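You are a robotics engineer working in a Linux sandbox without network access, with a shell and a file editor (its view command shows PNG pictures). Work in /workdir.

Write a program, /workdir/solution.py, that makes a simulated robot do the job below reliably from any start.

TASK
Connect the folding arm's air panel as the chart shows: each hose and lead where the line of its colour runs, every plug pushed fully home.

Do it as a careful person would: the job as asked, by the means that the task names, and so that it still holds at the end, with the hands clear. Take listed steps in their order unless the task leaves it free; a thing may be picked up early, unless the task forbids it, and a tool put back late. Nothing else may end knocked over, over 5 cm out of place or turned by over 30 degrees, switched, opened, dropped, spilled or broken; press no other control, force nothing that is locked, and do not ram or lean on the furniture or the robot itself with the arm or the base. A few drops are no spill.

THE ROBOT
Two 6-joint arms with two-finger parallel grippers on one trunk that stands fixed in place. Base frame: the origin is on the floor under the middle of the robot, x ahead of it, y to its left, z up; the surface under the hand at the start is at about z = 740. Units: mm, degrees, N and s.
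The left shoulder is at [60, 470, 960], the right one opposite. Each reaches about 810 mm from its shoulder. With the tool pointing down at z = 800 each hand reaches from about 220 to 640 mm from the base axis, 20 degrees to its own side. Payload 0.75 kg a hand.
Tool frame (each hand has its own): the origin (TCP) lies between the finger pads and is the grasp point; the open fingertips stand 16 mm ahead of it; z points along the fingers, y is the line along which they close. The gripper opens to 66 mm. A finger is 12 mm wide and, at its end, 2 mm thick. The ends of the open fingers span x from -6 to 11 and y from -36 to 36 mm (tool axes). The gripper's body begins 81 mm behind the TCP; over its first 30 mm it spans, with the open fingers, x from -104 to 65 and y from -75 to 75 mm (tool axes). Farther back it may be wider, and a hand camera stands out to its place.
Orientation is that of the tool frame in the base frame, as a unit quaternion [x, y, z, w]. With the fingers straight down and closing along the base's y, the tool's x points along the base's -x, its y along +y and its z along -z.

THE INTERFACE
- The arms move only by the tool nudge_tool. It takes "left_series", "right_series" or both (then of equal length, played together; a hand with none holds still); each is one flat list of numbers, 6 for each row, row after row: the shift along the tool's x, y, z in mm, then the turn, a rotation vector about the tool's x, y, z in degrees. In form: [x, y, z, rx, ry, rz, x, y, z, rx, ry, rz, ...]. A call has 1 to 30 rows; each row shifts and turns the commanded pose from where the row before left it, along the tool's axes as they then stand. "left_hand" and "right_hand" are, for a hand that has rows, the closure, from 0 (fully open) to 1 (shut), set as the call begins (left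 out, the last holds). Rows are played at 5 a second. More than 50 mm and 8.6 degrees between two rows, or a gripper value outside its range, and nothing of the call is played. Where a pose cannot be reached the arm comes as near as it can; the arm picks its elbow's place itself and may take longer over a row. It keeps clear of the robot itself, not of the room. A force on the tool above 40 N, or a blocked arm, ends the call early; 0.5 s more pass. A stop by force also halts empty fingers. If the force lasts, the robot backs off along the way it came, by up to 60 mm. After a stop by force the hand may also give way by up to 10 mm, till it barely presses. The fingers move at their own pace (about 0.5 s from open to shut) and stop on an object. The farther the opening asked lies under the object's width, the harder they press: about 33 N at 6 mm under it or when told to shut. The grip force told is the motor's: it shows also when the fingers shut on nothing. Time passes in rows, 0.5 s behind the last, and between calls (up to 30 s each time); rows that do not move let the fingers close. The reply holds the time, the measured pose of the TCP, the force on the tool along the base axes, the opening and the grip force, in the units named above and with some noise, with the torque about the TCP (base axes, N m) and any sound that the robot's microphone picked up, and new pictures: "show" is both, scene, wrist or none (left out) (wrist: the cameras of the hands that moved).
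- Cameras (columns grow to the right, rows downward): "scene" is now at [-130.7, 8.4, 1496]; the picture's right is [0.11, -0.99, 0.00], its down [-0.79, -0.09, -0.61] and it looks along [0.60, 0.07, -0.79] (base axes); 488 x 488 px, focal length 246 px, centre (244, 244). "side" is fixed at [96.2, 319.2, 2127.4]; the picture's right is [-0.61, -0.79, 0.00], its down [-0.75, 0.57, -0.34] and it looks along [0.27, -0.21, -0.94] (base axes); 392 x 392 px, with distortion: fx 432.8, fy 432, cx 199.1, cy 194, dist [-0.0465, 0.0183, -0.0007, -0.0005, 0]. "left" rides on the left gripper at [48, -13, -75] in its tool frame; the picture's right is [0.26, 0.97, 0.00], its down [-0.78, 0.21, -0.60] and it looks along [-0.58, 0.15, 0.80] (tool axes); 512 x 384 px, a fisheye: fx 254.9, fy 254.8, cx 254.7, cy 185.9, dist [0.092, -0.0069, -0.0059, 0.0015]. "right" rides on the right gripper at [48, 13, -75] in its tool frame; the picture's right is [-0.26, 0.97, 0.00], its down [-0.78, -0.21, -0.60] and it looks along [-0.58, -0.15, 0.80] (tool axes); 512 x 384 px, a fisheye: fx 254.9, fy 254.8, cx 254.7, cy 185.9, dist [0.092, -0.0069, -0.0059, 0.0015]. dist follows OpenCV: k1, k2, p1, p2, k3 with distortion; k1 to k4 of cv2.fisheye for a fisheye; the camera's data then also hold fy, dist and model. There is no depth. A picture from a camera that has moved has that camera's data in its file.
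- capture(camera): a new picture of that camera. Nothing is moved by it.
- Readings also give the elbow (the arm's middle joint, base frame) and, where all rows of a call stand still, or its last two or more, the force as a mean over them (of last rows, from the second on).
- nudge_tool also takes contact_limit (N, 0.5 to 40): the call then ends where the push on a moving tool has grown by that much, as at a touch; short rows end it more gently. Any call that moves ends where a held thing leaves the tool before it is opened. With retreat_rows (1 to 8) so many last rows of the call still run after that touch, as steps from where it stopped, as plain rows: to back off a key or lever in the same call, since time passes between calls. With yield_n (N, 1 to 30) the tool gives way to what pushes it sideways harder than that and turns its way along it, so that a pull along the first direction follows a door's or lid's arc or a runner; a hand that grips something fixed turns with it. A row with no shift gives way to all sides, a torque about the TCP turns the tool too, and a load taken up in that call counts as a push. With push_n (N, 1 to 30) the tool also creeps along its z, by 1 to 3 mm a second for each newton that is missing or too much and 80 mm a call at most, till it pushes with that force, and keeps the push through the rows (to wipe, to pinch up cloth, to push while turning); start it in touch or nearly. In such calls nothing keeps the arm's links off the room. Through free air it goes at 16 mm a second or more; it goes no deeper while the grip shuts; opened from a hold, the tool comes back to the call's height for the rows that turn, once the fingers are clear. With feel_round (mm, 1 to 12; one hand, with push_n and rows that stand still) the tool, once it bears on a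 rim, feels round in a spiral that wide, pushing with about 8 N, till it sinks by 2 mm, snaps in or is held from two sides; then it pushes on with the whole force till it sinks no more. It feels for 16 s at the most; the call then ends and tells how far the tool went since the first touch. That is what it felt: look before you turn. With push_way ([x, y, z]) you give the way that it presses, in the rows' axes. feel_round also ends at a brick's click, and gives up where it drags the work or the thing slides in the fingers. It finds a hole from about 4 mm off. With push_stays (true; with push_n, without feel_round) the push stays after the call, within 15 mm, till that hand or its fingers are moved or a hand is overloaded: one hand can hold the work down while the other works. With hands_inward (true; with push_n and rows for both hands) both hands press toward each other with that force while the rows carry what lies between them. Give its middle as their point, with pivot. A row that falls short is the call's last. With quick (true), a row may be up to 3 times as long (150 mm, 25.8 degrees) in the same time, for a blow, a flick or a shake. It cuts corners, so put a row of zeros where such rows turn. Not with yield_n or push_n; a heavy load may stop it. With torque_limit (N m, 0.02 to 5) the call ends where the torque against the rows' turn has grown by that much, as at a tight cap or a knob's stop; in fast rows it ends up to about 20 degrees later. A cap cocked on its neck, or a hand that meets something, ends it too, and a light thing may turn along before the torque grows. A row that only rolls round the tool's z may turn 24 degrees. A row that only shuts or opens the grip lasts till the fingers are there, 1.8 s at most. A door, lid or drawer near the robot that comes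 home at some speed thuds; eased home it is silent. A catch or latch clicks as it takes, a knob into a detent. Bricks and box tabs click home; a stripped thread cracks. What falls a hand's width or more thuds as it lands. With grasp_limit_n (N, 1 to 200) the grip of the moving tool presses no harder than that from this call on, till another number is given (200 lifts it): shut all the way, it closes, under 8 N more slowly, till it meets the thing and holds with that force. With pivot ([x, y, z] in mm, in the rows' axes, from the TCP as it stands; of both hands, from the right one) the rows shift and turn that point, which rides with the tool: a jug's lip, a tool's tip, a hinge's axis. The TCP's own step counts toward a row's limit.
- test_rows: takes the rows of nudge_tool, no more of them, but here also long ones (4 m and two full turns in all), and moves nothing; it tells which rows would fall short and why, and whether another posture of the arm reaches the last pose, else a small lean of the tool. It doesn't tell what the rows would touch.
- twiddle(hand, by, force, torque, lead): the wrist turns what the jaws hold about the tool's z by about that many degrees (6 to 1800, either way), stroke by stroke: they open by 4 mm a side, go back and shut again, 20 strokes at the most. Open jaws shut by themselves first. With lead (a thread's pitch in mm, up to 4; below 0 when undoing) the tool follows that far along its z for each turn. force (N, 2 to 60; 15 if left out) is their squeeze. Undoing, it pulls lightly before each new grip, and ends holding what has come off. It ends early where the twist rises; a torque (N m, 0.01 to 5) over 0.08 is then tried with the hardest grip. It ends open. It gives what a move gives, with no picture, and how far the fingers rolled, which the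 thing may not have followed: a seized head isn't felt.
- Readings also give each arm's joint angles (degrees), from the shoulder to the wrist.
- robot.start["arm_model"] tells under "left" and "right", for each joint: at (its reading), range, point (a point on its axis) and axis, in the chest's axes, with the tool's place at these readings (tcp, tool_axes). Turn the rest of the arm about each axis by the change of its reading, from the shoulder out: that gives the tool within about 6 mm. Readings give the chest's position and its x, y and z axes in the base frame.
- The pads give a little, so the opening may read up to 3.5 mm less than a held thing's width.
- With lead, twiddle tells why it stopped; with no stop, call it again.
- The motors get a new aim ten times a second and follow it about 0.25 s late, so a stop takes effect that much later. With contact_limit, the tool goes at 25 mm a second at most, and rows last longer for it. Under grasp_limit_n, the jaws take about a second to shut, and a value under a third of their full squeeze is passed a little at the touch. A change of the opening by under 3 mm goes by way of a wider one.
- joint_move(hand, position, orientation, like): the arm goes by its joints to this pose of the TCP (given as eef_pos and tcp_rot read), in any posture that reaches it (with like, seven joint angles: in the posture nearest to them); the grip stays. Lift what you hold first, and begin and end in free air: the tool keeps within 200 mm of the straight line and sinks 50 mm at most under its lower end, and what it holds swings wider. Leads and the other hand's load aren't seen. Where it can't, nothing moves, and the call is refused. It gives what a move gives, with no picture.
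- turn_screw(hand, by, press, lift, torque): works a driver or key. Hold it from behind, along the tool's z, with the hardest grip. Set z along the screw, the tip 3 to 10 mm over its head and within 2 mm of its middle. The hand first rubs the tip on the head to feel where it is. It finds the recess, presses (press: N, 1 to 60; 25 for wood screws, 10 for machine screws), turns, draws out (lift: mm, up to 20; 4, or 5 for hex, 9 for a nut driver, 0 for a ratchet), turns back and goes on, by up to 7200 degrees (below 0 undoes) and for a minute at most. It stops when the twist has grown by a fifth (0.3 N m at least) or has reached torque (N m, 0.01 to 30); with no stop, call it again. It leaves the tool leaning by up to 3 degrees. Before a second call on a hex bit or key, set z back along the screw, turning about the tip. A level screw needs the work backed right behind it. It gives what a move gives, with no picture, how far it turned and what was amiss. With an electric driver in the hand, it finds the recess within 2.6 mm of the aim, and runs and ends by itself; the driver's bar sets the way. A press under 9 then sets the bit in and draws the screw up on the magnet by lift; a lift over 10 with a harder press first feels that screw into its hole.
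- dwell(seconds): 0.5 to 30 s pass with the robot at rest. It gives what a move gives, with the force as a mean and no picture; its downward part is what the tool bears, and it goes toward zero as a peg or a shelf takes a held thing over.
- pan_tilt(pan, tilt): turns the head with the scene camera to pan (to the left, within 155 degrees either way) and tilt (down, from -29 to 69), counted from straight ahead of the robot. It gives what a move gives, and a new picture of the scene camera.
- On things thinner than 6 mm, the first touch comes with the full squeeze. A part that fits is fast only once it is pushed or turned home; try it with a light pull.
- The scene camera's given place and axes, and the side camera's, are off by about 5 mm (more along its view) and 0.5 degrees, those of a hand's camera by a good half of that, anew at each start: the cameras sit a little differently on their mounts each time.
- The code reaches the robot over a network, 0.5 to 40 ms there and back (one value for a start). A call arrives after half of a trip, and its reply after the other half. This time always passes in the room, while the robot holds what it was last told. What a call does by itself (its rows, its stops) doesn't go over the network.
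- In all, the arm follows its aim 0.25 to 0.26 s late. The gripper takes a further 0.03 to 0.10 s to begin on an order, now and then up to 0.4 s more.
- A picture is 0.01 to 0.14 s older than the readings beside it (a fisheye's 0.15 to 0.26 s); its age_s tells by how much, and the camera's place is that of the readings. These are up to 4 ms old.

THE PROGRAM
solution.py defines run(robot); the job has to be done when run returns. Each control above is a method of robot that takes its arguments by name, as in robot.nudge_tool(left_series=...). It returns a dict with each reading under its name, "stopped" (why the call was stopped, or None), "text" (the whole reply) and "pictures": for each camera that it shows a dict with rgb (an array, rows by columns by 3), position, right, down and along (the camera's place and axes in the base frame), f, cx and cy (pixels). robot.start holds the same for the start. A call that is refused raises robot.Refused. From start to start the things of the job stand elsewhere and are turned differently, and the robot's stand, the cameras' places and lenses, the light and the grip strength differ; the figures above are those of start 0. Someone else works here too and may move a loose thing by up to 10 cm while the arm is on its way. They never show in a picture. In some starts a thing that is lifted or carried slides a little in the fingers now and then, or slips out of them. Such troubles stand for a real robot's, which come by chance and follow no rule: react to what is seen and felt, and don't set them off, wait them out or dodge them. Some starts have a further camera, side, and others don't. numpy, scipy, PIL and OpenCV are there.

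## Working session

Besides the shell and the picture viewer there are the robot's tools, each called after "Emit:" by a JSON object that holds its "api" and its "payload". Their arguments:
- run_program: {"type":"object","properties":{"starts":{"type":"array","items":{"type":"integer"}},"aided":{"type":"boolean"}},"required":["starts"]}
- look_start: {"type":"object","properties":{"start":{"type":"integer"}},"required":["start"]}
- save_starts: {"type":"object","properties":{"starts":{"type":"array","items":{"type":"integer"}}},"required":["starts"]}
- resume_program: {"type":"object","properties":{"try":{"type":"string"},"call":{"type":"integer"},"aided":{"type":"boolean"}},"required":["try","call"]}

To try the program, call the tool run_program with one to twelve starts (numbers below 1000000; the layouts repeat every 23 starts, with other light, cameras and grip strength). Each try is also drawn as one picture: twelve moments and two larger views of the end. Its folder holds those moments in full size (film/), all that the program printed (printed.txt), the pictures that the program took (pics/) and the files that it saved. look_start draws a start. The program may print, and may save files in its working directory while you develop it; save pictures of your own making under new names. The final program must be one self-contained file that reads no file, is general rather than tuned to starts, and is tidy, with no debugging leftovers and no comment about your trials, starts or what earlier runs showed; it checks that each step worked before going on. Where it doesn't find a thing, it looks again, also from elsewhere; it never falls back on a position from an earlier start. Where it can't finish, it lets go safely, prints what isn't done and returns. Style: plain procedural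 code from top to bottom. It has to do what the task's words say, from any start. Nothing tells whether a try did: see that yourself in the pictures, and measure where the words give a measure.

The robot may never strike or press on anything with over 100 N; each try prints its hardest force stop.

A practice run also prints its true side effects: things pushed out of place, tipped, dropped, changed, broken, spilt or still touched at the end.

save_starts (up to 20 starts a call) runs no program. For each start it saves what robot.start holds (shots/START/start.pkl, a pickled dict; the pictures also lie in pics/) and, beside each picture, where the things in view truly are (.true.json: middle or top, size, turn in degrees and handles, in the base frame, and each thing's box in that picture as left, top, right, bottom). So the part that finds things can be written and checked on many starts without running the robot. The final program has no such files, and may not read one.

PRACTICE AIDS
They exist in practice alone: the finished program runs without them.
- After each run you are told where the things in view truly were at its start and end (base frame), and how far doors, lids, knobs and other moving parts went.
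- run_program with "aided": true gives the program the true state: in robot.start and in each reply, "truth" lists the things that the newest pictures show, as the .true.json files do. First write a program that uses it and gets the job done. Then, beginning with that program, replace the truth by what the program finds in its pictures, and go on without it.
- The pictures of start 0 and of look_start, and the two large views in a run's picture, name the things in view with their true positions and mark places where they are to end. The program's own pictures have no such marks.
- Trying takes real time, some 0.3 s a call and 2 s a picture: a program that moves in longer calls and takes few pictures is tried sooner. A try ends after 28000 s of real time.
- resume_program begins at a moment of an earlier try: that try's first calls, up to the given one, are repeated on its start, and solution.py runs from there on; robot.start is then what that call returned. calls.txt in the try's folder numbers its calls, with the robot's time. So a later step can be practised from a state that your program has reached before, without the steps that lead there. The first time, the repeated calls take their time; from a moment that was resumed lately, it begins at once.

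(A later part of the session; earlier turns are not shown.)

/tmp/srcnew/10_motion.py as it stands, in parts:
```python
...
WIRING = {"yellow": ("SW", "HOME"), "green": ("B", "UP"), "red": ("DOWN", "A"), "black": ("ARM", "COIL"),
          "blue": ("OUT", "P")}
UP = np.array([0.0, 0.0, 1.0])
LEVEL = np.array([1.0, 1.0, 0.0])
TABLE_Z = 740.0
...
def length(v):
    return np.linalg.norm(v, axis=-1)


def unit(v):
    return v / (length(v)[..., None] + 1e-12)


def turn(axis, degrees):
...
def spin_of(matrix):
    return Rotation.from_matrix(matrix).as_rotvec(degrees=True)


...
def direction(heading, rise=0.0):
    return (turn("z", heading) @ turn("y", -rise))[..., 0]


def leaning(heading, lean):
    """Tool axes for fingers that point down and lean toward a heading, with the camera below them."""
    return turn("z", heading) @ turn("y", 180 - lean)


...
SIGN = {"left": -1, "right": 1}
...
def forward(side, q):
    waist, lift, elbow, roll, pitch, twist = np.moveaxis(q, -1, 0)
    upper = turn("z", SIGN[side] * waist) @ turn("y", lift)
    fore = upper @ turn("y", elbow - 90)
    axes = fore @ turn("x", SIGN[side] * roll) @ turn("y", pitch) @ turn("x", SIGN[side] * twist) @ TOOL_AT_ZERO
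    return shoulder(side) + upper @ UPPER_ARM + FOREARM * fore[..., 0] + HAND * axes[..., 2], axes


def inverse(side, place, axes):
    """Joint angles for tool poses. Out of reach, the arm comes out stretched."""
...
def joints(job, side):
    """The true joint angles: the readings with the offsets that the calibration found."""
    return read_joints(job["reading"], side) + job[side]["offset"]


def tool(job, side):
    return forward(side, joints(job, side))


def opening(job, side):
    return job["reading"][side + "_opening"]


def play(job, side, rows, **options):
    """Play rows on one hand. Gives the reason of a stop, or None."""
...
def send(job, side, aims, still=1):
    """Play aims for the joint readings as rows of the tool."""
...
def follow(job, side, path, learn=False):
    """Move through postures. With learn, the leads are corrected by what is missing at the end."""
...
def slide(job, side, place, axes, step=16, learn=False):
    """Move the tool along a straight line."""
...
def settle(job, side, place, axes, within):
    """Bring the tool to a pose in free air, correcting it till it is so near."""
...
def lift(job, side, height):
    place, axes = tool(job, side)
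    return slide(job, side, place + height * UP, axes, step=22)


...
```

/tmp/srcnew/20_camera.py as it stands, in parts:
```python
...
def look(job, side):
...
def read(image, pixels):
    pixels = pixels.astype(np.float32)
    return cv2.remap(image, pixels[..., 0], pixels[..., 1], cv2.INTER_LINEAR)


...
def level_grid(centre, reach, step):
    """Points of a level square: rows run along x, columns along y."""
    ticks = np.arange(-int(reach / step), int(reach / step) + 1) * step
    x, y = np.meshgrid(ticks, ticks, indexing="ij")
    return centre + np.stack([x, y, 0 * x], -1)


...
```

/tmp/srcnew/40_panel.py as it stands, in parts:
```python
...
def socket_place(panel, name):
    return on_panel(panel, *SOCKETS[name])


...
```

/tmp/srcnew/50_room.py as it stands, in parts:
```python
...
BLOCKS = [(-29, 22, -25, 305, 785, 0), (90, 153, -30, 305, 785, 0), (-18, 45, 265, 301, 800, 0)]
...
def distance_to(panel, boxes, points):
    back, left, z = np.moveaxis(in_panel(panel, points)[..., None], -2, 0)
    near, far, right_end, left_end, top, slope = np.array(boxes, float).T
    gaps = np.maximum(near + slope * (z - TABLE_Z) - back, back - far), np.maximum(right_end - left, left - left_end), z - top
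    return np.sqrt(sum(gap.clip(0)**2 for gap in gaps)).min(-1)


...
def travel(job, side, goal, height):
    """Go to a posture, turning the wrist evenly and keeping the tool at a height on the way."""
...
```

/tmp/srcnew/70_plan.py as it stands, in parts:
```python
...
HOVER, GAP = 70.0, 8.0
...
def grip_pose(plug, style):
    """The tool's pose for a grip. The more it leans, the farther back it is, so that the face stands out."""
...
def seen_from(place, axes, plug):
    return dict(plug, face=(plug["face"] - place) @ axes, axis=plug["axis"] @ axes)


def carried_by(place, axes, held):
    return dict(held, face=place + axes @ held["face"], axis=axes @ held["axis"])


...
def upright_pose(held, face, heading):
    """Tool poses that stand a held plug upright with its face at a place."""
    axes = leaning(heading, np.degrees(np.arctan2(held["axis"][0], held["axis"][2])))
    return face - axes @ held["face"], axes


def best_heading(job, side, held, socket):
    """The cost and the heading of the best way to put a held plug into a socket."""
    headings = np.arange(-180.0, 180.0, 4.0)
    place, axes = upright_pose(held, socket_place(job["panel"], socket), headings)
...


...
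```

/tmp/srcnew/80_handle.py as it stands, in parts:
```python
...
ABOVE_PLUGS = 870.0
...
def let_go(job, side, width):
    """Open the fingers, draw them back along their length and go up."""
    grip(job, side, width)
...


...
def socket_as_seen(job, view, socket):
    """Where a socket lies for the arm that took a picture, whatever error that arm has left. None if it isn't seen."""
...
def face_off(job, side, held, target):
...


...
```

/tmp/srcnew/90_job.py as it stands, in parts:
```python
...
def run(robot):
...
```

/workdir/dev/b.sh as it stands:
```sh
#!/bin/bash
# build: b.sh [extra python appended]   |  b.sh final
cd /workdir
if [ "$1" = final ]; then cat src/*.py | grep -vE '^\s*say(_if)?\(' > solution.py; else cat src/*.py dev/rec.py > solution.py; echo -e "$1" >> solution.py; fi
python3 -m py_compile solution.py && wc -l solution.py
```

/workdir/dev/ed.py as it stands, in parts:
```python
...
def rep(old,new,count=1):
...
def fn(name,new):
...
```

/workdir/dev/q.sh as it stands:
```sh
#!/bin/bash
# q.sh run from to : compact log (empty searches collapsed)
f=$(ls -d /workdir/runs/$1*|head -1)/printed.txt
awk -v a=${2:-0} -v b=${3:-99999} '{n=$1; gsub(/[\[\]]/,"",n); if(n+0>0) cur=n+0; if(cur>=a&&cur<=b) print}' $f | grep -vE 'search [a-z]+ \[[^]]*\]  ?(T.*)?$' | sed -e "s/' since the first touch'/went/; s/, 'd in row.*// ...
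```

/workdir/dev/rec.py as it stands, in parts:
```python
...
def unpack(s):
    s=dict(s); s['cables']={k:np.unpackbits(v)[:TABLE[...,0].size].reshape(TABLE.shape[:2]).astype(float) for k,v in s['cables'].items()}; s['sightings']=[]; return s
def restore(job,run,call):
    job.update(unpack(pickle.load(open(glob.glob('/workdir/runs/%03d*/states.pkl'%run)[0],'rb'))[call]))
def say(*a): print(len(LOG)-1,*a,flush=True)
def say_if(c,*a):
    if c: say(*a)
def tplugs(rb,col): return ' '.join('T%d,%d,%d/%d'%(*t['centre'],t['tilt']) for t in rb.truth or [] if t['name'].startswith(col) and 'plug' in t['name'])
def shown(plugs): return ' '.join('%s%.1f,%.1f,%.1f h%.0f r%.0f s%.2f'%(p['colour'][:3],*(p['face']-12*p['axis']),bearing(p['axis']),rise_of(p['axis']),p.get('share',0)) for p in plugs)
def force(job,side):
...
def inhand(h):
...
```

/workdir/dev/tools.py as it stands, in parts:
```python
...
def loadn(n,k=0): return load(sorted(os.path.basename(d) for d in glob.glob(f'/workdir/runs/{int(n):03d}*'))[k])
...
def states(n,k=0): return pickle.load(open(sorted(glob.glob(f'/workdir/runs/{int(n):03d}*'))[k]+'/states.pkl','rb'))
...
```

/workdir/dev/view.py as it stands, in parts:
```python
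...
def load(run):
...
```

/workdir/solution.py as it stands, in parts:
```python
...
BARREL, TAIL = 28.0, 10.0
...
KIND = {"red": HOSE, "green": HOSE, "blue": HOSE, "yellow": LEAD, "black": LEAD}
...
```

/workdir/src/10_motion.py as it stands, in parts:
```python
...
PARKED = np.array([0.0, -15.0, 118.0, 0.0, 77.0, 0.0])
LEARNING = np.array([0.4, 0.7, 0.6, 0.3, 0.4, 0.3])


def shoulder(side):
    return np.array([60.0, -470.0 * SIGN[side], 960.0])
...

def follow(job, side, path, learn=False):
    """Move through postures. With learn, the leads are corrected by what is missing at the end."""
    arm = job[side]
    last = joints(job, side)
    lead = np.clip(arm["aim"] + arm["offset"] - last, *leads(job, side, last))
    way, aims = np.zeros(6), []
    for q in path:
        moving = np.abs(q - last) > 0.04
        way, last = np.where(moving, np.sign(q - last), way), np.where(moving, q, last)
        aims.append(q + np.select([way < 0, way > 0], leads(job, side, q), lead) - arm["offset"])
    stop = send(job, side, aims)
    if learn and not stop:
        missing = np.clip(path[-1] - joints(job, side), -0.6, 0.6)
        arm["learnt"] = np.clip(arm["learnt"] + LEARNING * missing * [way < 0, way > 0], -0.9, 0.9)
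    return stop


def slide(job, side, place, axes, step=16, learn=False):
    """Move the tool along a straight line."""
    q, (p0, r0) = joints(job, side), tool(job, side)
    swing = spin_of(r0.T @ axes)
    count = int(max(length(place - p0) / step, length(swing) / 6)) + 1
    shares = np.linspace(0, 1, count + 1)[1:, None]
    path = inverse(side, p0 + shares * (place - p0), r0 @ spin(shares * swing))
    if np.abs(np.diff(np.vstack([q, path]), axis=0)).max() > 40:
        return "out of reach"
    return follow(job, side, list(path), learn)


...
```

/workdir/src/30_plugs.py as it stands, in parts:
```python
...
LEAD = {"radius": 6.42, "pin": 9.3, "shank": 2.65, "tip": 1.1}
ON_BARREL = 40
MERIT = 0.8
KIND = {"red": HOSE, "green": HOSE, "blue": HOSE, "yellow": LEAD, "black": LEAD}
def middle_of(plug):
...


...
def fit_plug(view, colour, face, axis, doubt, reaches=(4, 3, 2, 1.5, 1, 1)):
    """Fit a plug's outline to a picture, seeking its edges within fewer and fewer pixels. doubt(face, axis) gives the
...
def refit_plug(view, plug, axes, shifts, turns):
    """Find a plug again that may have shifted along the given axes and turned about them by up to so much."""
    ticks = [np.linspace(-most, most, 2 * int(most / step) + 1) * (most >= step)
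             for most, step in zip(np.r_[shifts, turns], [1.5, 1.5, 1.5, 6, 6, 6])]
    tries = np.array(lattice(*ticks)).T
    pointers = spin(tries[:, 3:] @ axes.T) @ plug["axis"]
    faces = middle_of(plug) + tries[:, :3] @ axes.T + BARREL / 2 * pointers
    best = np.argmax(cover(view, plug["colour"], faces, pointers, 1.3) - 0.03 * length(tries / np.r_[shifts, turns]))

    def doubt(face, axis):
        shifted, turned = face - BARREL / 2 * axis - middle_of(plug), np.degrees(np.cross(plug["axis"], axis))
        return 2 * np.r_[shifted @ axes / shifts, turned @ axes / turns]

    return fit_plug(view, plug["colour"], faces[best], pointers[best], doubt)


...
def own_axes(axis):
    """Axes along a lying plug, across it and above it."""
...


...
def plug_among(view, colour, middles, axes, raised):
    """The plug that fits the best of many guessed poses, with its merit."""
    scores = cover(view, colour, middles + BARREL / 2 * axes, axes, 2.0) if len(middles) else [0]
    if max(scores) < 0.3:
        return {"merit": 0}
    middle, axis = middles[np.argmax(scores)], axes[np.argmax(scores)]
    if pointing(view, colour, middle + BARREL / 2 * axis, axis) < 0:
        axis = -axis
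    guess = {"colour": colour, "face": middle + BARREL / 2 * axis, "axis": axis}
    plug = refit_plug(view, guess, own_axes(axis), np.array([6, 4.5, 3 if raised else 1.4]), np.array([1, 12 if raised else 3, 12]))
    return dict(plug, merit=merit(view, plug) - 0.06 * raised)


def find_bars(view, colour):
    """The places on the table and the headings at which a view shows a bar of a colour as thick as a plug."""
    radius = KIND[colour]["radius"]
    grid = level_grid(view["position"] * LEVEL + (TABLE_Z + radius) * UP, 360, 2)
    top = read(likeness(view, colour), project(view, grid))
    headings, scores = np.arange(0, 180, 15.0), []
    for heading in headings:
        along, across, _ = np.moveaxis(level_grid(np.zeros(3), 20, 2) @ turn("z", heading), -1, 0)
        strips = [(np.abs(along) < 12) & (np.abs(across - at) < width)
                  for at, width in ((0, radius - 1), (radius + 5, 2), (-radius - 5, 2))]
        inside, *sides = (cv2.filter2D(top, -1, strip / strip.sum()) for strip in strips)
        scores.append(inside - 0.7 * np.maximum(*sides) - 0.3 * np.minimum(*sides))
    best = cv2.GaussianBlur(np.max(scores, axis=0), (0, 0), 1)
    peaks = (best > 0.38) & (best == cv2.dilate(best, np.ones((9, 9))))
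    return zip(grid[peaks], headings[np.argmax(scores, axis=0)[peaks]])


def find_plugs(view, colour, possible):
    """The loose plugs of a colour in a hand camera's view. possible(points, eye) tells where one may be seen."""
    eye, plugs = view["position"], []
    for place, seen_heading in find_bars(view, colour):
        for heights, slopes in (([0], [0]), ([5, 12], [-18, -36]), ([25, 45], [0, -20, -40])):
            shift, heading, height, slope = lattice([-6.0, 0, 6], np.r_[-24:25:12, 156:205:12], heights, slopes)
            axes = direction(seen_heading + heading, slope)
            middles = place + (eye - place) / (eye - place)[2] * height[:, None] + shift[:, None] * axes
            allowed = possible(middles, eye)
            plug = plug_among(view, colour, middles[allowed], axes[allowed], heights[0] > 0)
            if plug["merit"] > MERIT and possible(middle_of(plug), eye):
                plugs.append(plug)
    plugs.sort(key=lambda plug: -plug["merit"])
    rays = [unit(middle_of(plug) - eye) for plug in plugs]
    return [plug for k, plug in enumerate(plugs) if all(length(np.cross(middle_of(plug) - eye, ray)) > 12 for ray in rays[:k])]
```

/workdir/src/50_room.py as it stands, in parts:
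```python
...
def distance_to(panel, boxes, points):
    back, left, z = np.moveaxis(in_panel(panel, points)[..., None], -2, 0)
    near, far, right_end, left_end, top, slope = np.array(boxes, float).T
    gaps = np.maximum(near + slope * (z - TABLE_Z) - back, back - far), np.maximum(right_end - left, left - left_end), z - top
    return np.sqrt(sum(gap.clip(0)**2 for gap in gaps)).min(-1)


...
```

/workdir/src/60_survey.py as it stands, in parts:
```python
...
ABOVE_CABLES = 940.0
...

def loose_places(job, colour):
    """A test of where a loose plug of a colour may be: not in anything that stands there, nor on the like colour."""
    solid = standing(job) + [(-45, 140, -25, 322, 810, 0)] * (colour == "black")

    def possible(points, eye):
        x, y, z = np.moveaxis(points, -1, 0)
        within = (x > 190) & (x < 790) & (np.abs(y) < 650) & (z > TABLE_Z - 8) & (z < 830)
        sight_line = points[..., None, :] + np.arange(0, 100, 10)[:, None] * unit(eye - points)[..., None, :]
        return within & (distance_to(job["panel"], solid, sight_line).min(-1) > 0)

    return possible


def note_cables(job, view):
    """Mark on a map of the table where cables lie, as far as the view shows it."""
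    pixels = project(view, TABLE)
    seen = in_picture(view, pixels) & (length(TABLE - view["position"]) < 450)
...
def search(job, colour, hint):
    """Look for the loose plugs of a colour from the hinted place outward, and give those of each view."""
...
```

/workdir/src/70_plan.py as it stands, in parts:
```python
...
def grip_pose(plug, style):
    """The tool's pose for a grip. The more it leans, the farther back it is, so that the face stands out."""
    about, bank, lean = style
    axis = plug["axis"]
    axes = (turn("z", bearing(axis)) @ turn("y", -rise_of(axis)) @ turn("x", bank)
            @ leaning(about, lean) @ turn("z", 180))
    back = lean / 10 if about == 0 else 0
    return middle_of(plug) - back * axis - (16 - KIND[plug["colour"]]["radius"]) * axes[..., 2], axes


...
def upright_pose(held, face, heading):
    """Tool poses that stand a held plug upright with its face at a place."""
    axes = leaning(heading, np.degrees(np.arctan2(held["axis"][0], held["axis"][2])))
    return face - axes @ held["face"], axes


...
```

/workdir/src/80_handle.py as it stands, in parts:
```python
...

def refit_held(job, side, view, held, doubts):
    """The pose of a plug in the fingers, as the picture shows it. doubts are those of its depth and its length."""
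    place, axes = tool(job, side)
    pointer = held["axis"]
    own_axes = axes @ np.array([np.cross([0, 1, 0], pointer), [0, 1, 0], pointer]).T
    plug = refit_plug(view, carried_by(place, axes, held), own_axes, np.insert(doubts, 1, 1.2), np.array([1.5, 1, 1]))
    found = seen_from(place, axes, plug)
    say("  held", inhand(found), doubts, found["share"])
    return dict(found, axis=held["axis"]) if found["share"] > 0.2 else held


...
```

View /workdir/v/s.png

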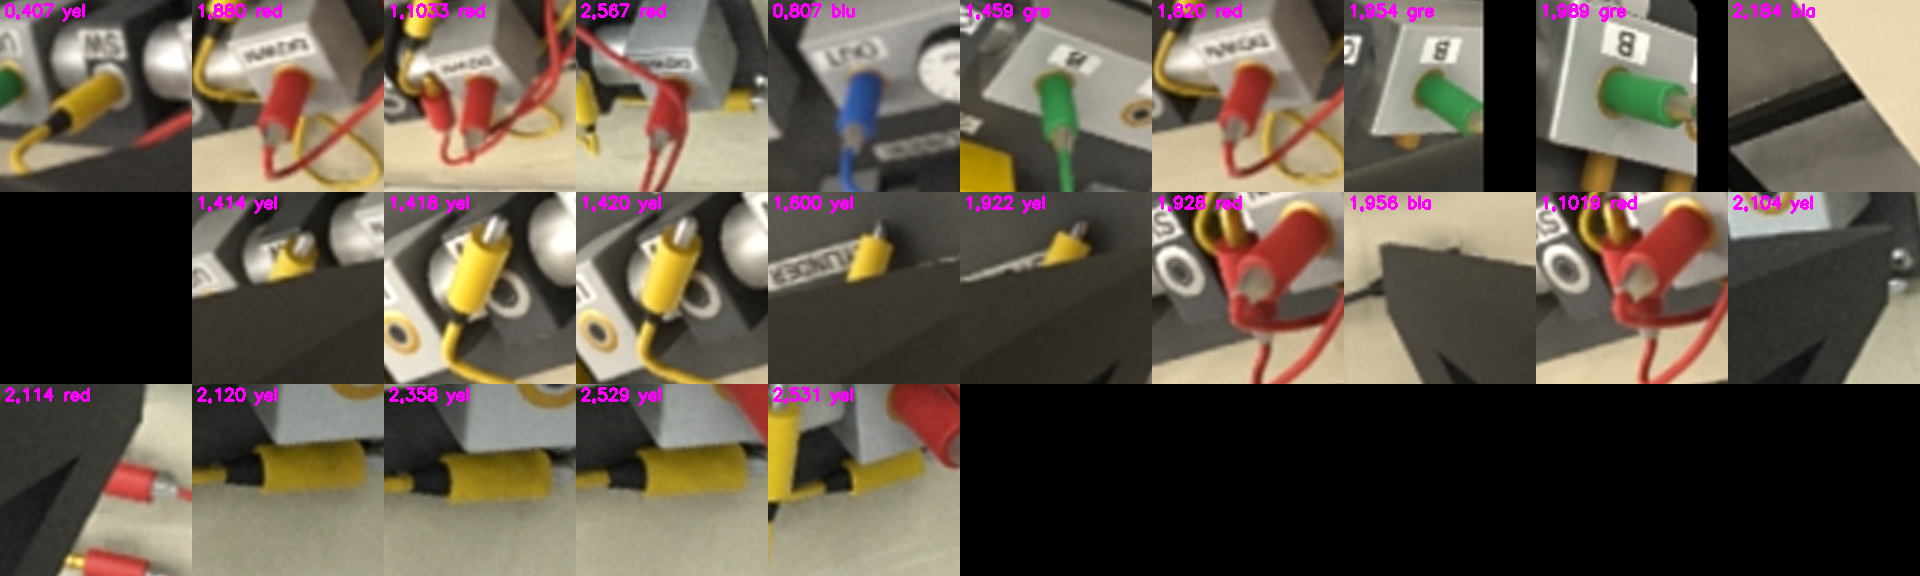

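```bash
cd /workdir/dev; cat > e.py <<'E'
from ed import *
rep('ON_BARREL = 40\nMERIT = 0.8','ON_BARREL = 40')
rep('> MERIT and','> 0.92 and')
rep('''    return np.sqrt(sum(gap.clip(0)**2 for gap in gaps)).min(-1)''','''    return (np.sqrt(sum(gap.clip(0)**2 for gap in gaps)) + np.max(gaps, axis=0).clip(None, 0)).min(-1)''')
fn('loose_places','''
def loose_places(job, colour):
    """A test of where a loose plug may be seen: not through anything that stands there, nor before the like colour."""
    solid = BLOCKS + job["chart"] + [(-50, 145, -30, 327, 815, 0)] * (colour == "black")

    def possible(points, eye):
        x, y, z = np.moveaxis(points, -1, 0)
        rays = unit(eye - points)
        sight_lines = points[..., None, :] + np.arange(0, 70, 12)[:, None] * rays[..., None, :]
        clear = distance_to(job["panel"], solid, sight_lines).min(-1) > -7
        for name in set(WIRING[colour]) & set(job["home"]):
            clear &= length(np.cross(socket_place(job["panel"], name) + BARREL / 2 * UP - eye, rays)) > 15
        return clear & (x > 190) & (x < 790) & (np.abs(y) < 650) & (z > TABLE_Z - 8) & (z < 830)

    return possible
''')
E
python3 e.py; cat > t28.py <<'E'
from tools import *
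import cProfile,pstats
D=pickle.load(open('/workdir/v/loose.pkl','rb'))
def go():
  for d in D[3:60:12]:
    v=dict(d['view']); v['rgb']=cv2.imdecode(v['png'],1); v['image']=np.float32(v['rgb']); job=d['job']
    for col in KIND: find_plugs(v,col,loose_places(job,col))
cProfile.run('go()','/tmp/p'); pstats.Stats('/tmp/p').sort_stats('cumtime').print_stats(14)
E
python3 t28.py | tail -18 | cut -c1-130
```

```text
   ncalls  tottime  percall  cumtime  percall filename:lineno(function)
        1    0.000    0.000   17.200   17.200 {built-in method builtins.exec}
        1    0.000    0.000   17.199   17.199 <string>:1(<module>)
        1    0.002    0.002   17.199   17.199 /workdir/dev/t28.py:4(go)
       25    0.018    0.001   17.179    0.687 /workdir/src/30_plugs.py:175(find_plugs)
      381    0.006    0.000   12.151    0.032 /workdir/src/30_plugs.py:145(plug_among)
      158    0.166    0.001   11.464    0.073 /workdir/src/30_plugs.py:101(refit_plug)
      535    0.020    0.000    8.355    0.016 /workdir/src/30_plugs.py:46(cover)
     2431    0.089    0.000    6.299    0.003 /workdir/src/30_plugs.py:17(outline)
       25    0.090    0.004    4.846    0.194 /workdir/src/30_plugs.py:158(find_bars)
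     1200    0.013    0.000    4.319    0.004 /workdir/src/30_plugs.py:168(<genexpr>)
      900    4.290    0.005    4.290    0.005 {filter2D}
     9724    1.411    0.000    3.972    0.000 /workdir/src/30_plugs.py:31(rim)
      158    0.177    0.001    3.365    0.021 /workdir/src/30_plugs.py:78(fit_plug)
     1605    0.437    0.000    3.160    0.002 /workdir/src/30_plugs.py:49(<genexpr>)
```

```bash
cd /workdir/dev; cat > e.py <<'E'
from ed import *
rep('[1.5, 1.5, 1.5, 6, 6, 6]','[2, 2, 2, 8, 8, 8]')
rep('np.array([6, 4.5, 3 if raised else 1.4]), np.array([1, 12 if raised else 3, 12]))','np.array([6, 4, 3 if raised else 1.5]), np.array([1, 12 if raised else 3, 8]))')
rep('* UP, 360, 2)','* UP, 330, 2.5)')
rep('level_grid(np.zeros(3), 20, 2)','level_grid(np.zeros(3), 18, 2.5)')
rep('''                plugs.append(plug)
    plugs.sort(key=lambda plug: -plug["merit"])''','''                plugs.append(plug)
            if plug["merit"] > 1.2:
                break
    plugs.sort(key=lambda plug: -plug["merit"])''')
rep('np.ones((9, 9))))\n    return zip','np.ones((7, 7))))\n    return zip')
E
python3 e.py; python3 t26.py | cut -c1-150
```

```text
{'red': [65, 2, 6], 'green': [49, 0, 0], 'blue': [48, 0, 0], 'yellow': [82, 1, 16], 'black': [75, 0, 1]} 162 238
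flat: dz [-4.86  0.22  1.09  5.  ] dslope [-13.09   0.07   1.82   6.62] share [0.94 1.   1.18]
raised 20 [-9.57 -1.78 -0.2   1.9   5.67]
3
(12, 1, 880) red574.8,103.1,792.6 h139 r23 s0.64 m0.94
(12, 1, 820) red573.8,104.8,793.3 h140 r24 s0.61 m0.93
(12, 2, 120) yel569.8,-140.7,747.2 h-74 r0 s0.53 m0.93
0.8 319 3 flat wrong 16
0.85 319 3 flat wrong 16
0.9 319 3 flat wrong 16
0.95 311 0 flat wrong 13
1.0 289 0 flat wrong 10
1.05 266 0 flat wrong 7
```

```bash
cd /workdir/dev; cat > e.py <<'E'
from ed import *
rep('''LEARNING = np.array([0.4, 0.7, 0.6, 0.3, 0.4, 0.3])
''','''LEARNING = np.array([0.4, 0.7, 0.6, 0.3, 0.4, 0.3])
# N m for each degree by which a joint lags behind its aim.
STIFFNESS = np.array([3.0, 4.0, 3.5, 0.8, 3.0, 0.8])
''')
fn('nudged','''
def slopes_of(side, q):
    """How far the tool goes for a degree of each joint."""
    return (forward(side, q + 0.01 * np.eye(6))[0] - forward(side, q)[0]) / 0.01


def nudged(side, q, place, count=6):
    """The posture near q that brings the tool to a place close by, with only its first joints."""
    slopes = slopes_of(side, q)[:count]
    change = slopes @ np.linalg.solve(slopes.T @ slopes + 2 * np.eye(3), place - forward(side, q)[0])
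    return q + np.pad(change, (0, 6 - count))
''')
rep('''def follow(job, side, path, learn=False):
    """Move through postures. With learn, the leads are corrected by what is missing at the end."""''','''def follow(job, side, path, learn=False, push=0):
    """Move through postures. With learn, the leads are corrected by what is missing at the end. With push, the soft
    joints are then wound up so that the tool bears straight down with so many newtons."""''')
rep('''    stop = send(job, side, aims)
''','''    if push:
        aims.append(aims[-1] - push * np.degrees(slopes_of(side, last)[:, 2]) / 1000 / STIFFNESS)
    stop = send(job, side, aims)
''')
rep('def slide(job, side, place, axes, step=16, learn=False):','def slide(job, side, place, axes, step=16, **options):')
rep('return follow(job, side, list(path), learn)','return follow(job, side, list(path), **options)')
fn('grip','''
def grip(job, side, width, **options):
    job[side]["width"] = width
    return play(job, side, np.zeros((3, 6)), **options)
''')
fn('refit_held','''
def grip_angle(held):
    """The angle between a held plug and the fingers."""
    return np.degrees(np.arctan2(held["axis"][0], held["axis"][2]))


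def refit_held(job, side, view, held):
    """The pose of a plug in the fingers, as the picture shows it."""
    (place, axes), colour = tool(job, side), held["colour"]
    view = dict(view, position=(view["position"] - place) @ axes, axes=axes.T @ view["axes"])
    rough = refit_plug(view, held, turn("y", grip_angle(held)), np.array([3, 2, 8]), np.array([3, 3, 1]))
    middle, fits = middle_of(rough), []
    for start in turn("y", np.arange(-18, 19, 6)) @ rough["axis"]:
        fits.append(fit_plug(view, colour, middle + BARREL / 2 * start, start,
                             lambda face, axis: np.r_[(axis - start) / 0.08, (face - BARREL / 2 * axis - middle) / 3]))
    best = max(fits, key=lambda fit: fit["share"] - 0.006 * abs(grip_angle(fit) - grip_angle(held)))
    axis = unit(best["axis"] * [1, 0, 1])
    say("  held", inhand(best), "s%.2f" % best["share"], talpha(job, side, colour))
    return dict(best, axis=axis, face=best["face"] + KIND[colour]["pin"] * (best["axis"] - axis)) if best["share"] > 0.35 else held
''')
rep('axes = leaning(heading, np.degrees(np.arctan2(held["axis"][0], held["axis"][2])))','axes = leaning(heading, grip_angle(held))')
rep('''    back = lean / 10 if about == 0 else 0
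''','''    back = 4.5 if about == 0 else 0
''')
E
python3 e.py
cat >> rec.py <<'E'
def talpha(job,side,col):
    pl,ax=tool(job,side); T=[t for t in job['robot'].truth or [] if t['name'].startswith(col) and 'plug' in t['name'] and length(np.array(t['centre'])-pl)<35]
    if not T: return ''
    t=T[0]; al=np.arange(10,150,0.5); tl=np.degrees(np.arccos(-(np.stack([np.sin(np.radians(al)),0*al,np.cos(np.radians(al))],-1)@ax.T)[:,2]))
    return 'T%d,%d,%d/%d'%(*t['centre'],t['tilt'])+(' Ta%.0f'%al[np.abs(tl-t['tilt']).argmin()] if t['tilt']>30 else '')
E
cat > x1.py <<'E'

def xpick(job, side, colour, style, near_to):
    plugs=next(search(job, colour, np.array(near_to,float)))
    plug=min(plugs,key=lambda p:length(middle_of(p)-near_to))
    place, axes = grip_pose(plug, style)
    job[side]["width"] = 56
    travel(job, side, inverse(side, place + HOVER * UP, axes), ABOVE_CABLES - 40)
    possible = loose_places(job, colour)
    near = find_plugs(look(job, side), colour, lambda p,e: possible(p,e) & (length(p - middle_of(plug)) < 25))
    job[side]["width"] = 2 * (KIND[colour]["radius"] + GAP)
    place, axes = grip_pose(near[0], style)
    settle(job, side, place + 22 * UP, axes, 2.5)
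    plug = refit_plug(look(job, side), near[0], own_axes(near[0]['axis']), np.array([6, 6, 4]), np.array([1, 6, 12]))
    say(' near',shown(near),'over',shown([plug]))
    plug=dict(plug,axis=unit(plug['axis']*LEVEL))
    place, axes = grip_pose(plug, style)
    slide(job, side, place+6*UP, axes, learn=True)
    slide(job, side, place, axes, step=4, push=4)
    say(' down',tool(job,side)[0]-place,tool(job,side)[0][2],force(job,side))
    held = seen_from(*tool(job, side), plug); held.update(face=held["face"] * [1, 0, 1], axis=unit(held["axis"] * [1, 0, 1]))
    grip(job,side,0); lift(job,side,50)
    return refit_held(job,side,look(job,side),held),plug
def xpivot(job,side,held,plug,lean0,lean,squeeze,push):
    axes=grip_pose(plug,(0,0,lean0))[1]; place=middle_of(plug)-axes@middle_of(held)
    slide(job,side,place+8*UP,axes,learn=True); slide(job,side,place,axes,step=4,push=3)
    say(' set',tool(job,side)[0]-place,force(job,side),talpha(job,side,held['colour']))
    grip(job,side,0,grasp_limit_n=squeeze); say(' light',opening(job,side),job['reading'][side+'_grasp_force'],talpha(job,side,held['colour']))
    lying=carried_by(*tool(job,side),held); lying=dict(lying,axis=unit(lying['axis']*LEVEL),face=lying['face']*LEVEL+middle_of(lying)[2]*UP)
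    path=[inverse(side,*grip_pose(lying,(0,0,l))) for l in np.linspace(lean0,lean,7)[1:]]
    follow(job,side,path,push=push)
    say(' leaned',tool(job,side)[0]-grip_pose(lying,(0,0,lean))[0],force(job,side),opening(job,side))
    held=seen_from(*tool(job,side),lying); held.update(face=held["face"] * [1, 0, 1], axis=unit(held["axis"] * [1, 0, 1]))
    held=refit_held(job,side,look(job,side),held)
    grip(job,side,0,grasp_limit_n=200); say(' hard',opening(job,side),job['reading'][side+'_grasp_force'])
    lift(job,side,50)
    return refit_held(job,side,look(job,side),held)
def xdabs(job,side,held,socket,offs):
    pin=KIND[held['colour']]['pin']; cost,heading=best_heading(job,side,held,socket); say('cost',cost,heading)
    target=socket_place(job['panel'],socket)
    travel(job, side, inverse(side, *upright_pose(held, target + (pin + 42) * UP, heading)), ABOVE_PLUGS)
    view=look(job,side); held, target = refit_held(job, side, view, held), socket_as_seen(job, view, socket)[0]
    for off,forces in offs:
        slide(job, side, *upright_pose(held, target + (pin + 15) * UP, heading), learn=True)
        view=look(job,side); held, target = refit_held(job, side, view, held), socket_as_seen(job, view, socket)[0]
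        aim=target+turn('z',heading)@np.array([*off,0.])
        place, axes = upright_pose(held, aim + pin * UP, heading)
        for height in (10, 6, 3): slide(job, side, place + height * UP, axes, learn=True)
        R=turn('z',heading); job['heard']=''
        say('DAB',off,(face_off(job,side,held,target)-pin*UP)@R)
        slide(job,side,place-2*UP,axes,step=3)
        say('   0',(face_off(job,side,held,target)-pin*UP)@R,force(job,side))
        for f in forces:
            here=tool(job,side)[0]
            follow(job,side,[inverse(side,here-UP,axes)],push=f)
            say('  ',f,(face_off(job,side,held,target)-pin*UP)@R,spin_of(tool(job,side)[1]@axes.T),force(job,side),job['heard'])
            if job['heard']: break
        follow(job,side,[joints(job,side)]); say('   rest',force(job,side)); refit_held(job,side,look(job,side),held)
        if job['heard']:
            let_go(job,side,27); job['home'].append(socket); return
        lift(job,side,18)
    let_go(job,side,27)
def exp(job):
    held,plug=xpick(job,'left','blue',(0,0,5),[383,281,747])
    held=xpivot(job,'left',held,plug,5,47,3,3)
    L=(5,10,15,20,25)
    xdabs(job,'left',held,'OUT',[((8,0),L),((3.5,0),L[:2]),((-3.5,0),L[:2]),((0,3.5),L[:2]),((-5,0),L[:2]),((1,1),L)])
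    held,plug=xpick(job,'left','yellow',(0,0,20),[591,344,747])
    plug=dict(plug,face=np.array([578,367,746.5]),axis=direction(-60.))
    held=xpivot(job,'left',held,plug,20,47,1.5,3)
    xdabs(job,'left',held,'SW',[((-6,0),L),((2.5,0),L[:2]),((-2.5,0),L[:2]),((0,2.5),L[:2]),((4,0),L[:2]),((0,0),L)])
RESUME=(12,45,exp)
E
./b.sh "$(cat x1.py)"; sed -n 44,48p ../runs/012_start0/calls.txt
```

```text
1420 solution.py
44 68.5 s nudge_tool
45 68.6 s capture
46 74.4 s nudge_tool
47 74.4 s capture
48 80.0 s nudge_tool
```

Emit:
{"api": "resume_program", "payload": {"try": "012_start0", "call": 45, "aided": true}}

```text
start 0: the program crashed; ended at 76 s after 4 calls; force stops 0; side effects: none; picture: runs/013_start0/film.png
truly, at the start (base frame, mm): blue hose middle [403.0, 392.0, 743.0]; blue hose plug middle [339.0, 300.0, 747.0], turned 150.0 degrees; blue hose plug middle [383.0, 281.0, 747.0], turned 149.0 degrees; red hose middle [471.0, 469.0, 746.0]; red hose plug middle [476.0, 354.0, 747.0], turned -168.0 degrees; red hose plug middle [517.0, 370.0, 747.0], turned -170.0 degrees; green hose middle [297.0, -237.0, 743.0]; green hose plug middle [342.0, -133.0, 747.0], turned -32.0 degrees; green hose plug middle [381.0, -162.0, 747.0], turned -27.0 degrees; black lead middle [647.0, -289.0, 743.0]; black lead plug middle [594.0, -192.0, 746.0], turned 24.0 degrees; black lead plug middle [640.0, -179.0, 746.0], turned 32.0 degrees; yellow lead middle [550.0, 445.0, 745.0]; yellow lead plug middle [591.0, 344.0, 746.0], turned 34.0 degrees; yellow lead plug middle [633.0, 370.0, 746.0], turned 35.0 degrees
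truly, at the end (base frame, mm): blue hose middle [403.0, 392.0, 743.0]; blue hose plug middle [339.0, 300.0, 747.0], turned 150.0 degrees; blue hose plug middle [383.0, 281.0, 747.0], turned 149.0 degrees; red hose middle [471.0, 469.0, 746.0]; red hose plug middle [476.0, 354.0, 747.0], turned -168.0 degrees; red hose plug middle [517.0, 370.0, 747.0], turned -170.0 degrees; green hose middle [297.0, -237.0, 743.0]; green hose plug middle [342.0, -133.0, 747.0], turned -32.0 degrees; green hose plug middle [381.0, -162.0, 747.0], turned -27.0 degrees; black lead middle [647.0, -289.0, 743.0]; black lead plug middle [594.0, -192.0, 746.0], turned 24.0 degrees; black lead plug middle [640.0, -179.0, 746.0], turned 32.0 degrees; yellow lead middle [550.0, 445.0, 745.0]; yellow lead plug middle [591.0, 344.0, 746.0], turned 34.0 degrees; yellow lead plug middle [633.0, 370.0, 746.0], turned 35.0 degrees; chart middle [822.0, 214.0, 873.0], turned -91.0 degrees
2 search blue [383. 281. 740.] blu386.5,296.5,746.7 h-115 r-1 s0.61 T339,300,747/90 T383,281,747/90
real 8 sim 75.6 None
Traceback (most recent call last):
  File "solution.py", line 1339, in run
    if RESUME: job=new_job(rb); restore(job,*RESUME[:2]); RESUME[2](job)
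                                                          ~~~~~~~~~^^^^^
  File "solution.py", line 1412, in exp
    held,plug=xpick(job,'left','blue',(0,0,5),[383,281,747])
              ~~~~~^^^^^^^^^^^^^^^^^^^^^^^^^^^^^^^^^^^^^^^^^
  File "solution.py", line 1360, in xpick
    place, axes = grip_pose(near[0], style)
                            ~~~~^^^
IndexError: list index out of range
```

```bash
cd /workdir/dev; python3 view.py 013 2,4 2 1.5; cat ../runs/013_start0/calls.txt | tail -6; python3 - <<'E'
from tools import *
L=loadn(13); S=states(13); L0=loadn(12); S0=states(12)
print(L[0][2].keys())
for i in (0,1,3): print(i,L[i][2].get('left_joint angles'),L[i][2].get('right_joint angles'))
print(S[0]['left'],S0[45]['left']['aim'],L0[44][2]['left_joint angles'],L0[44][2]['right_joint angles'])
E
```

```text
44 68.5 s nudge_tool
45 68.6 s capture
46 71.4 s nudge_tool
47 71.4 s capture
48 75.6 s nudge_tool
49 75.6 s capture
dict_keys(['stopped', 'text', 't', 'left_eef_pos', 'left_tcp_rot', 'left_contact_force', 'left_torque', 'left_opening', 'left_grasp_force', 'left_joint angles', 'left_elbow', 'right_eef_pos', 'right_tcp_rot', 'right_contact_force', 'right_torque', 'right_opening', 'right_grasp_force', 'right_joint angles', 'right_elbow', 'chest position', 'chest axes', 'head pan, tilt', 'taken', 'truth', 'pictures', 'arm_model'])
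0 [20.6, 32.1, 0.0, 70.5, -2.1, 60.9, -0.5] [1.2, -15.2, 0.0, 118.0, -3.1, 74.8, 2.6]
1 [23.4, 9.5, 0.0, 104.2, -2.0, 66.2, 0.4] [1.2, -15.2, 0.0, 118.0, -3.1, 74.8, 2.6]
3 [17.6, 25.9, 0.0, 103.7, 2.6, 49.6, 87.2] [1.2, -15.2, 0.0, 118.0, -3.1, 74.8, 2.6]
{'aim': array([ 29.96,  -0.98, 111.71,   1.98,  67.33,   0.01]), 'sure': True, 'width': 66, 'learnt': array([[0., 0., 0., 0., 0., 0.],
       [0., 0., 0., 0., 0., 0.]]), 'offset': array([ 0.54, -0.21,  0.74, -1.68, -0.16,  0.29]), 'mount': array([ 2.33,  1.08,  2.62, -0.38,  0.1 , -0.03]), 'table': array([213.14, 197.84, 161.44], dtype=float32)} [10.27 17.73 90.66 -1.66 52.73 -1.06] [20.6, 32.1, 0.0, 70.4, -2.2, 61.0, -0.5] [1.4, -15.2, 0.0, 118.1, -3.2, 74.7, 2.9]
```

View /workdir/v/s.png

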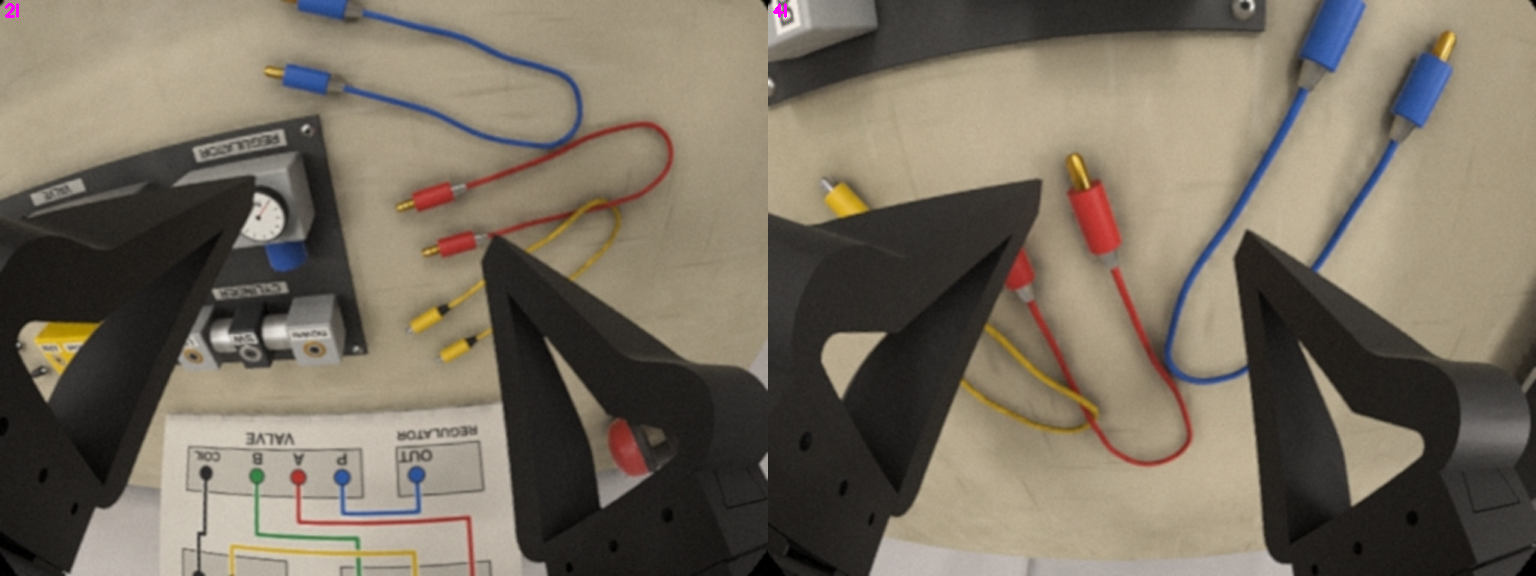

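```bash
cd /workdir/dev; sed -i "s#glob.glob('/workdir/runs/%03d\*/states.pkl'%run)\[0\]#'/workdir/runs/%s/states.pkl'%run#" rec.py; sed -i "s/RESUME=(12,45/RESUME=('012_start0',45/" x1.py; ./b.sh "$(cat x1.py)"
```

```text
1420 solution.py
```

Emit:
{"api": "resume_program", "payload": {"try": "012_start0", "call": 45, "aided": true}}

```text
start 0: the program crashed; ended at 77 s after 4 calls; force stops 0; side effects: none; picture: runs/014_start0/film.png
truly, at the start (base frame, mm): blue hose middle [403.0, 392.0, 743.0]; blue hose plug middle [339.0, 300.0, 747.0], turned 150.0 degrees; blue hose plug middle [383.0, 281.0, 747.0], turned 149.0 degrees; red hose middle [471.0, 469.0, 746.0]; red hose plug middle [476.0, 354.0, 747.0], turned -168.0 degrees; red hose plug middle [517.0, 370.0, 747.0], turned -170.0 degrees; green hose middle [297.0, -237.0, 743.0]; green hose plug middle [342.0, -133.0, 747.0], turned -32.0 degrees; green hose plug middle [381.0, -162.0, 747.0], turned -27.0 degrees; black lead middle [647.0, -289.0, 743.0]; black lead plug middle [594.0, -192.0, 746.0], turned 24.0 degrees; black lead plug middle [640.0, -179.0, 746.0], turned 32.0 degrees; yellow lead middle [550.0, 445.0, 745.0]; yellow lead plug middle [591.0, 344.0, 746.0], turned 34.0 degrees; yellow lead plug middle [633.0, 370.0, 746.0], turned 35.0 degrees
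truly, at the end (base frame, mm): blue hose middle [403.0, 392.0, 743.0]; blue hose plug middle [339.0, 300.0, 747.0], turned 150.0 degrees; blue hose plug middle [383.0, 281.0, 747.0], turned 149.0 degrees; red hose middle [471.0, 469.0, 746.0]; red hose plug middle [476.0, 354.0, 747.0], turned -168.0 degrees; red hose plug middle [517.0, 370.0, 747.0], turned -170.0 degrees; green hose middle [297.0, -237.0, 743.0]; green hose plug middle [342.0, -133.0, 747.0], turned -32.0 degrees; green hose plug middle [381.0, -162.0, 747.0], turned -27.0 degrees; black lead middle [647.0, -289.0, 743.0]; black lead plug middle [594.0, -192.0, 746.0], turned 24.0 degrees; black lead plug middle [640.0, -179.0, 746.0], turned 32.0 degrees; yellow lead middle [550.0, 445.0, 745.0]; yellow lead plug middle [591.0, 344.0, 746.0], turned 34.0 degrees; yellow lead plug middle [633.0, 370.0, 746.0], turned 35.0 degrees; chart middle [822.0, 214.0, 873.0], turned -91.0 degrees
2 search blue [383. 281. 740.] blu375.8,284.5,747.1 h-111 r-1 s0.69 T339,300,747/90 T383,281,747/90
real 8 sim 76.6 None
Traceback (most recent call last):
  File "solution.py", line 1339, in run
    if RESUME: job=new_job(rb); restore(job,*RESUME[:2]); RESUME[2](job)
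                                                          ~~~~~~~~~^^^^^
  File "solution.py", line 1412, in exp
    held,plug=xpick(job,'left','blue',(0,0,5),[383,281,747])
              ~~~~~^^^^^^^^^^^^^^^^^^^^^^^^^^^^^^^^^^^^^^^^^
  File "solution.py", line 1360, in xpick
    place, axes = grip_pose(near[0], style)
                            ~~~~^^^
IndexError: list index out of range
```

```bash
cd /workdir; dev/q.sh 014 0 999 130 | grep -v socket
```

```text
2 search blue [383. 281. 740.] blu375.8,284.5,747.1 h-111 r-1 s0.69 T339,300,747/90 T383,281,747/90
real 8 sim 76.6 None
Traceback (most recent call last):
 File "solution.py", line 1339, in run
 if RESUME: job=new_job(rb); restore(job,*RESUME[:2]); RESUME[2](job)
 ~~~~~~~~~^^^^^
 File "solution.py", line 1412, in exp
 held,plug=xpick(job,'left','blue',(0,0,5),[383,281,747])
 ~~~~~^^^^^^^^^^^^^^^^^^^^^^^^^^^^^^^^^^^^^^^^^
 File "solution.py", line 1360, in xpick
 place, axes = grip_pose(near[0], style)
 ~~~~^^^
IndexError: list index out of range
```

```bash
cd /workdir/dev; python3 - <<'E'
s=open('rec.py').read()
a=s.index('def restore'); b=s.index('def say(')
s=s[:a]+'''def restore(job,run,call):
    S=pickle.load(open('/workdir/runs/%s/states.pkl'%run,'rb')); off=int(open('/workdir/runs/%s/calls.txt'%run).read().split('\\n')[-2].split()[0])-max(S)
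    job.update(unpack(S[call-off]))
    for side in SIGN: job[side].update(aim=S[call-off-1][side]['aim'],width=S[call-off-1][side]['width'])
'''+s[b:]
open('rec.py','w').write(s)
E
tail -2 ../runs/012_start0/calls.txt; python3 -c "
from tools import *
print(max(states(12)))"; ./b.sh "$(cat x1.py)"
```

```text
847 1145.8 s nudge_tool
848 1146.6 s joint_move
848
1422 solution.py
```

Emit:
{"api": "resume_program", "payload": {"try": "012_start0", "call": 45, "aided": true}}

```text
start 0: the program ran to its end; ended at 267 s after 188 calls; force stops 0; side effects: none; picture: runs/015_start0/film.png
truly, at the start (base frame, mm): blue hose middle [403.0, 392.0, 743.0]; blue hose plug middle [339.0, 300.0, 747.0], turned 150.0 degrees; blue hose plug middle [383.0, 281.0, 747.0], turned 149.0 degrees; red hose middle [471.0, 469.0, 746.0]; red hose plug middle [476.0, 354.0, 747.0], turned -168.0 degrees; red hose plug middle [517.0, 370.0, 747.0], turned -170.0 degrees; green hose middle [297.0, -237.0, 743.0]; green hose plug middle [342.0, -133.0, 747.0], turned -32.0 degrees; green hose plug middle [381.0, -162.0, 747.0], turned -27.0 degrees; black lead middle [647.0, -289.0, 743.0]; black lead plug middle [594.0, -192.0, 746.0], turned 24.0 degrees; black lead plug middle [640.0, -179.0, 746.0], turned 32.0 degrees; yellow lead middle [550.0, 445.0, 745.0]; yellow lead plug middle [591.0, 344.0, 746.0], turned 34.0 degrees; yellow lead plug middle [633.0, 370.0, 746.0], turned 35.0 degrees
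truly, at the end (base frame, mm): blue hose middle [472.0, 272.0, 782.0]; blue hose plug middle [337.0, 294.0, 748.0], turned 93.0 degrees; blue hose plug middle [458.0, 200.0, 796.0], turned -148.0 degrees; red hose middle [601.0, 359.0, 745.0]; red hose plug middle [481.0, 353.0, 748.0], turned 107.0 degrees; red hose plug middle [508.0, 313.0, 748.0], turned 95.0 degrees; green hose middle [297.0, -237.0, 743.0]; green hose plug middle [342.0, -133.0, 747.0], turned -32.0 degrees; green hose plug middle [381.0, -162.0, 747.0], turned -27.0 degrees; black lead middle [647.0, -289.0, 743.0]; black lead plug middle [594.0, -192.0, 746.0], turned 24.0 degrees; black lead plug middle [640.0, -179.0, 746.0], turned 32.0 degrees; yellow lead middle [586.0, 280.0, 780.0]; yellow lead plug middle [580.0, 193.0, 798.0], turned 119.0 degrees; yellow lead plug middle [704.0, 342.0, 746.0], turned 95.0 degrees; chart middle [822.0, 214.0, 873.0], turned -91.0 degrees
  0.1  2.8]
122    0 [-4.9  0.8  0.5] F[-8.  2.  5.]
123    5 [-4.7  1.   0.1] [-0.  -0.2 -0.1] F[-2.  0.  9.] 
124    10 [-4.6  1.3  0.1] [0.1 0.1 0.1] F[-1. -1. 14.] 
125    15 [-4.5  1.5 -0.2] [-0.  -0.1 -0. ] F[ 4. -2. 21.] 
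126    20 [-4.4  1.  -0.5] [ 0.1 -0.4 -0.3] F[11. -3. 27.] 
127    25 [-4.4  0.9 -0.8] [-0.2  0.1  0.3] F[12. -4. 30.] 
128    rest F[ 0. -0.  7.]
129   held along 24.8 perp -6.9 y 0.5 a 56.3 s0.75 T580,196,807/0
132   held along 24.9 perp -6.1 y 0.7 a 55.7 s0.82 T580,193,822/1
132   socket [-0.7 -1.5 -2.1] 5 True
135 DAB (2.5, 0) [ 2.6 -0.2  3.5]
136    0 [3.3 1.  0.6] F[-6.  2.  4.]
137    5 [3.2 1.7 0.2] [ 0.1 -0.3 -0. ] F[-6.  1. 10.] 
138    10 [ 3.   1.9 -0.1] [-0.1 -0.2  0. ] F[-0. -2. 14.] 
139    rest F[-2. -1.  6.]
140   held along 25.1 perp -6.4 y 0.8 a 54.0 s0.76 T583,189,807/1
143   held along 24.2 perp -6.6 y 0.1 a 58.3 s0.68 T580,192,821/1
143   socket [-1.4 -1.8 -1.3] 5 True
146 DAB (-2.5, 0) [-2.4  1.6  4.5]
147    0 [-1.9 -0.2 -0.2] F[-8.  2.  3.]
148    5 [-1.9 -0.2 -3. ] [-0.1  0.   0.6] F[ 8. -4.  6.] 
149    10 [-2.  -0.  -4.8] [ 0.1 -0.3 -0.1] F[-0. -2. 12.] 
150    rest F[ 0. -2.  5.]
151   held along 24.4 perp -6.7 y 0.4 a 58.1 s0.64 T580,194,803/2
154   held along 24.8 perp -5.9 y 0.5 a 55.5 s0.81 T581,191,821/3
154   socket [-1.5 -1.8 -1.2] 5 True
157 DAB (0, 2.5) [-0.7  1.3  0.6]
158    0 [-0.7  0.9 -0. ] F[-14.   5.   8.]
159    5 [-0.9  0.3 -1.9] [-0.1 -0.2 -0.1] F[ 9. -1. -1.] 
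160    10 [-1.4  0.3 -4.7] [0.2 0.  0.1] F[ 2. -2. 11.] 
161    rest F[ 1. -1.  5.]
162   held along 24.7 perp -6.7 y 0.4 a 55.7 s0.62 T580,193,803/1
165   held along 24.8 perp -6.3 y 0.4 a 57.5 s0.72 T578,192,821/1
165   socket [-1.3 -2.  -1.8] 5 True
168 DAB (4, 0) [ 4.9 -1.   4. ]
169    0 [4.7 1.9 0.4] F[-8.  2.  6.]
170    5 [5.  3.  0.1] [-0.1 -0.   0.1] F[-5. -1.  9.] 
171    10 [ 5.   3.2 -0.1] [ 0.1 -0.3 -0.2] F[-0. -1. 14.] 
172    rest F[-1. -0.  6.]
173   held along 24.9 perp -6.3 y 0.6 a 55.4 s0.73 T585,188,808/2
176   held along 24.7 perp -6.5 y 0.5 a 56.0 s0.86 T581,193,823/2
176   socket [-1.4 -2.4 -1.5] 5 True
179 DAB (0, 0) [-0.4  0.2  3.9]
180    0 [-0.5  0.7  0.3] F[-12.   7.   8.]
181    5 [-1.   0.5 -2.2] [ 0.3 -0.1 -0.2] F[-2.  1.  7.] 
182    10 [-1.7  0.3 -4.1] [-0.  -0.4 -0.1] F[ 9. -5. 10.] 
   [183] None {'heard': 'snap'}
183    15 [-2.   0.4 -9.4] [ 0.3 -0.2 -0.1] F[ 6. -5. 12.] snap
184    rest F[ 3. -1.  4.]
185   held along 24.3 perp -7.0 y 0.5 a 57.0 s0.59 T580,193,798/1
real 359 sim 267.0 None
```

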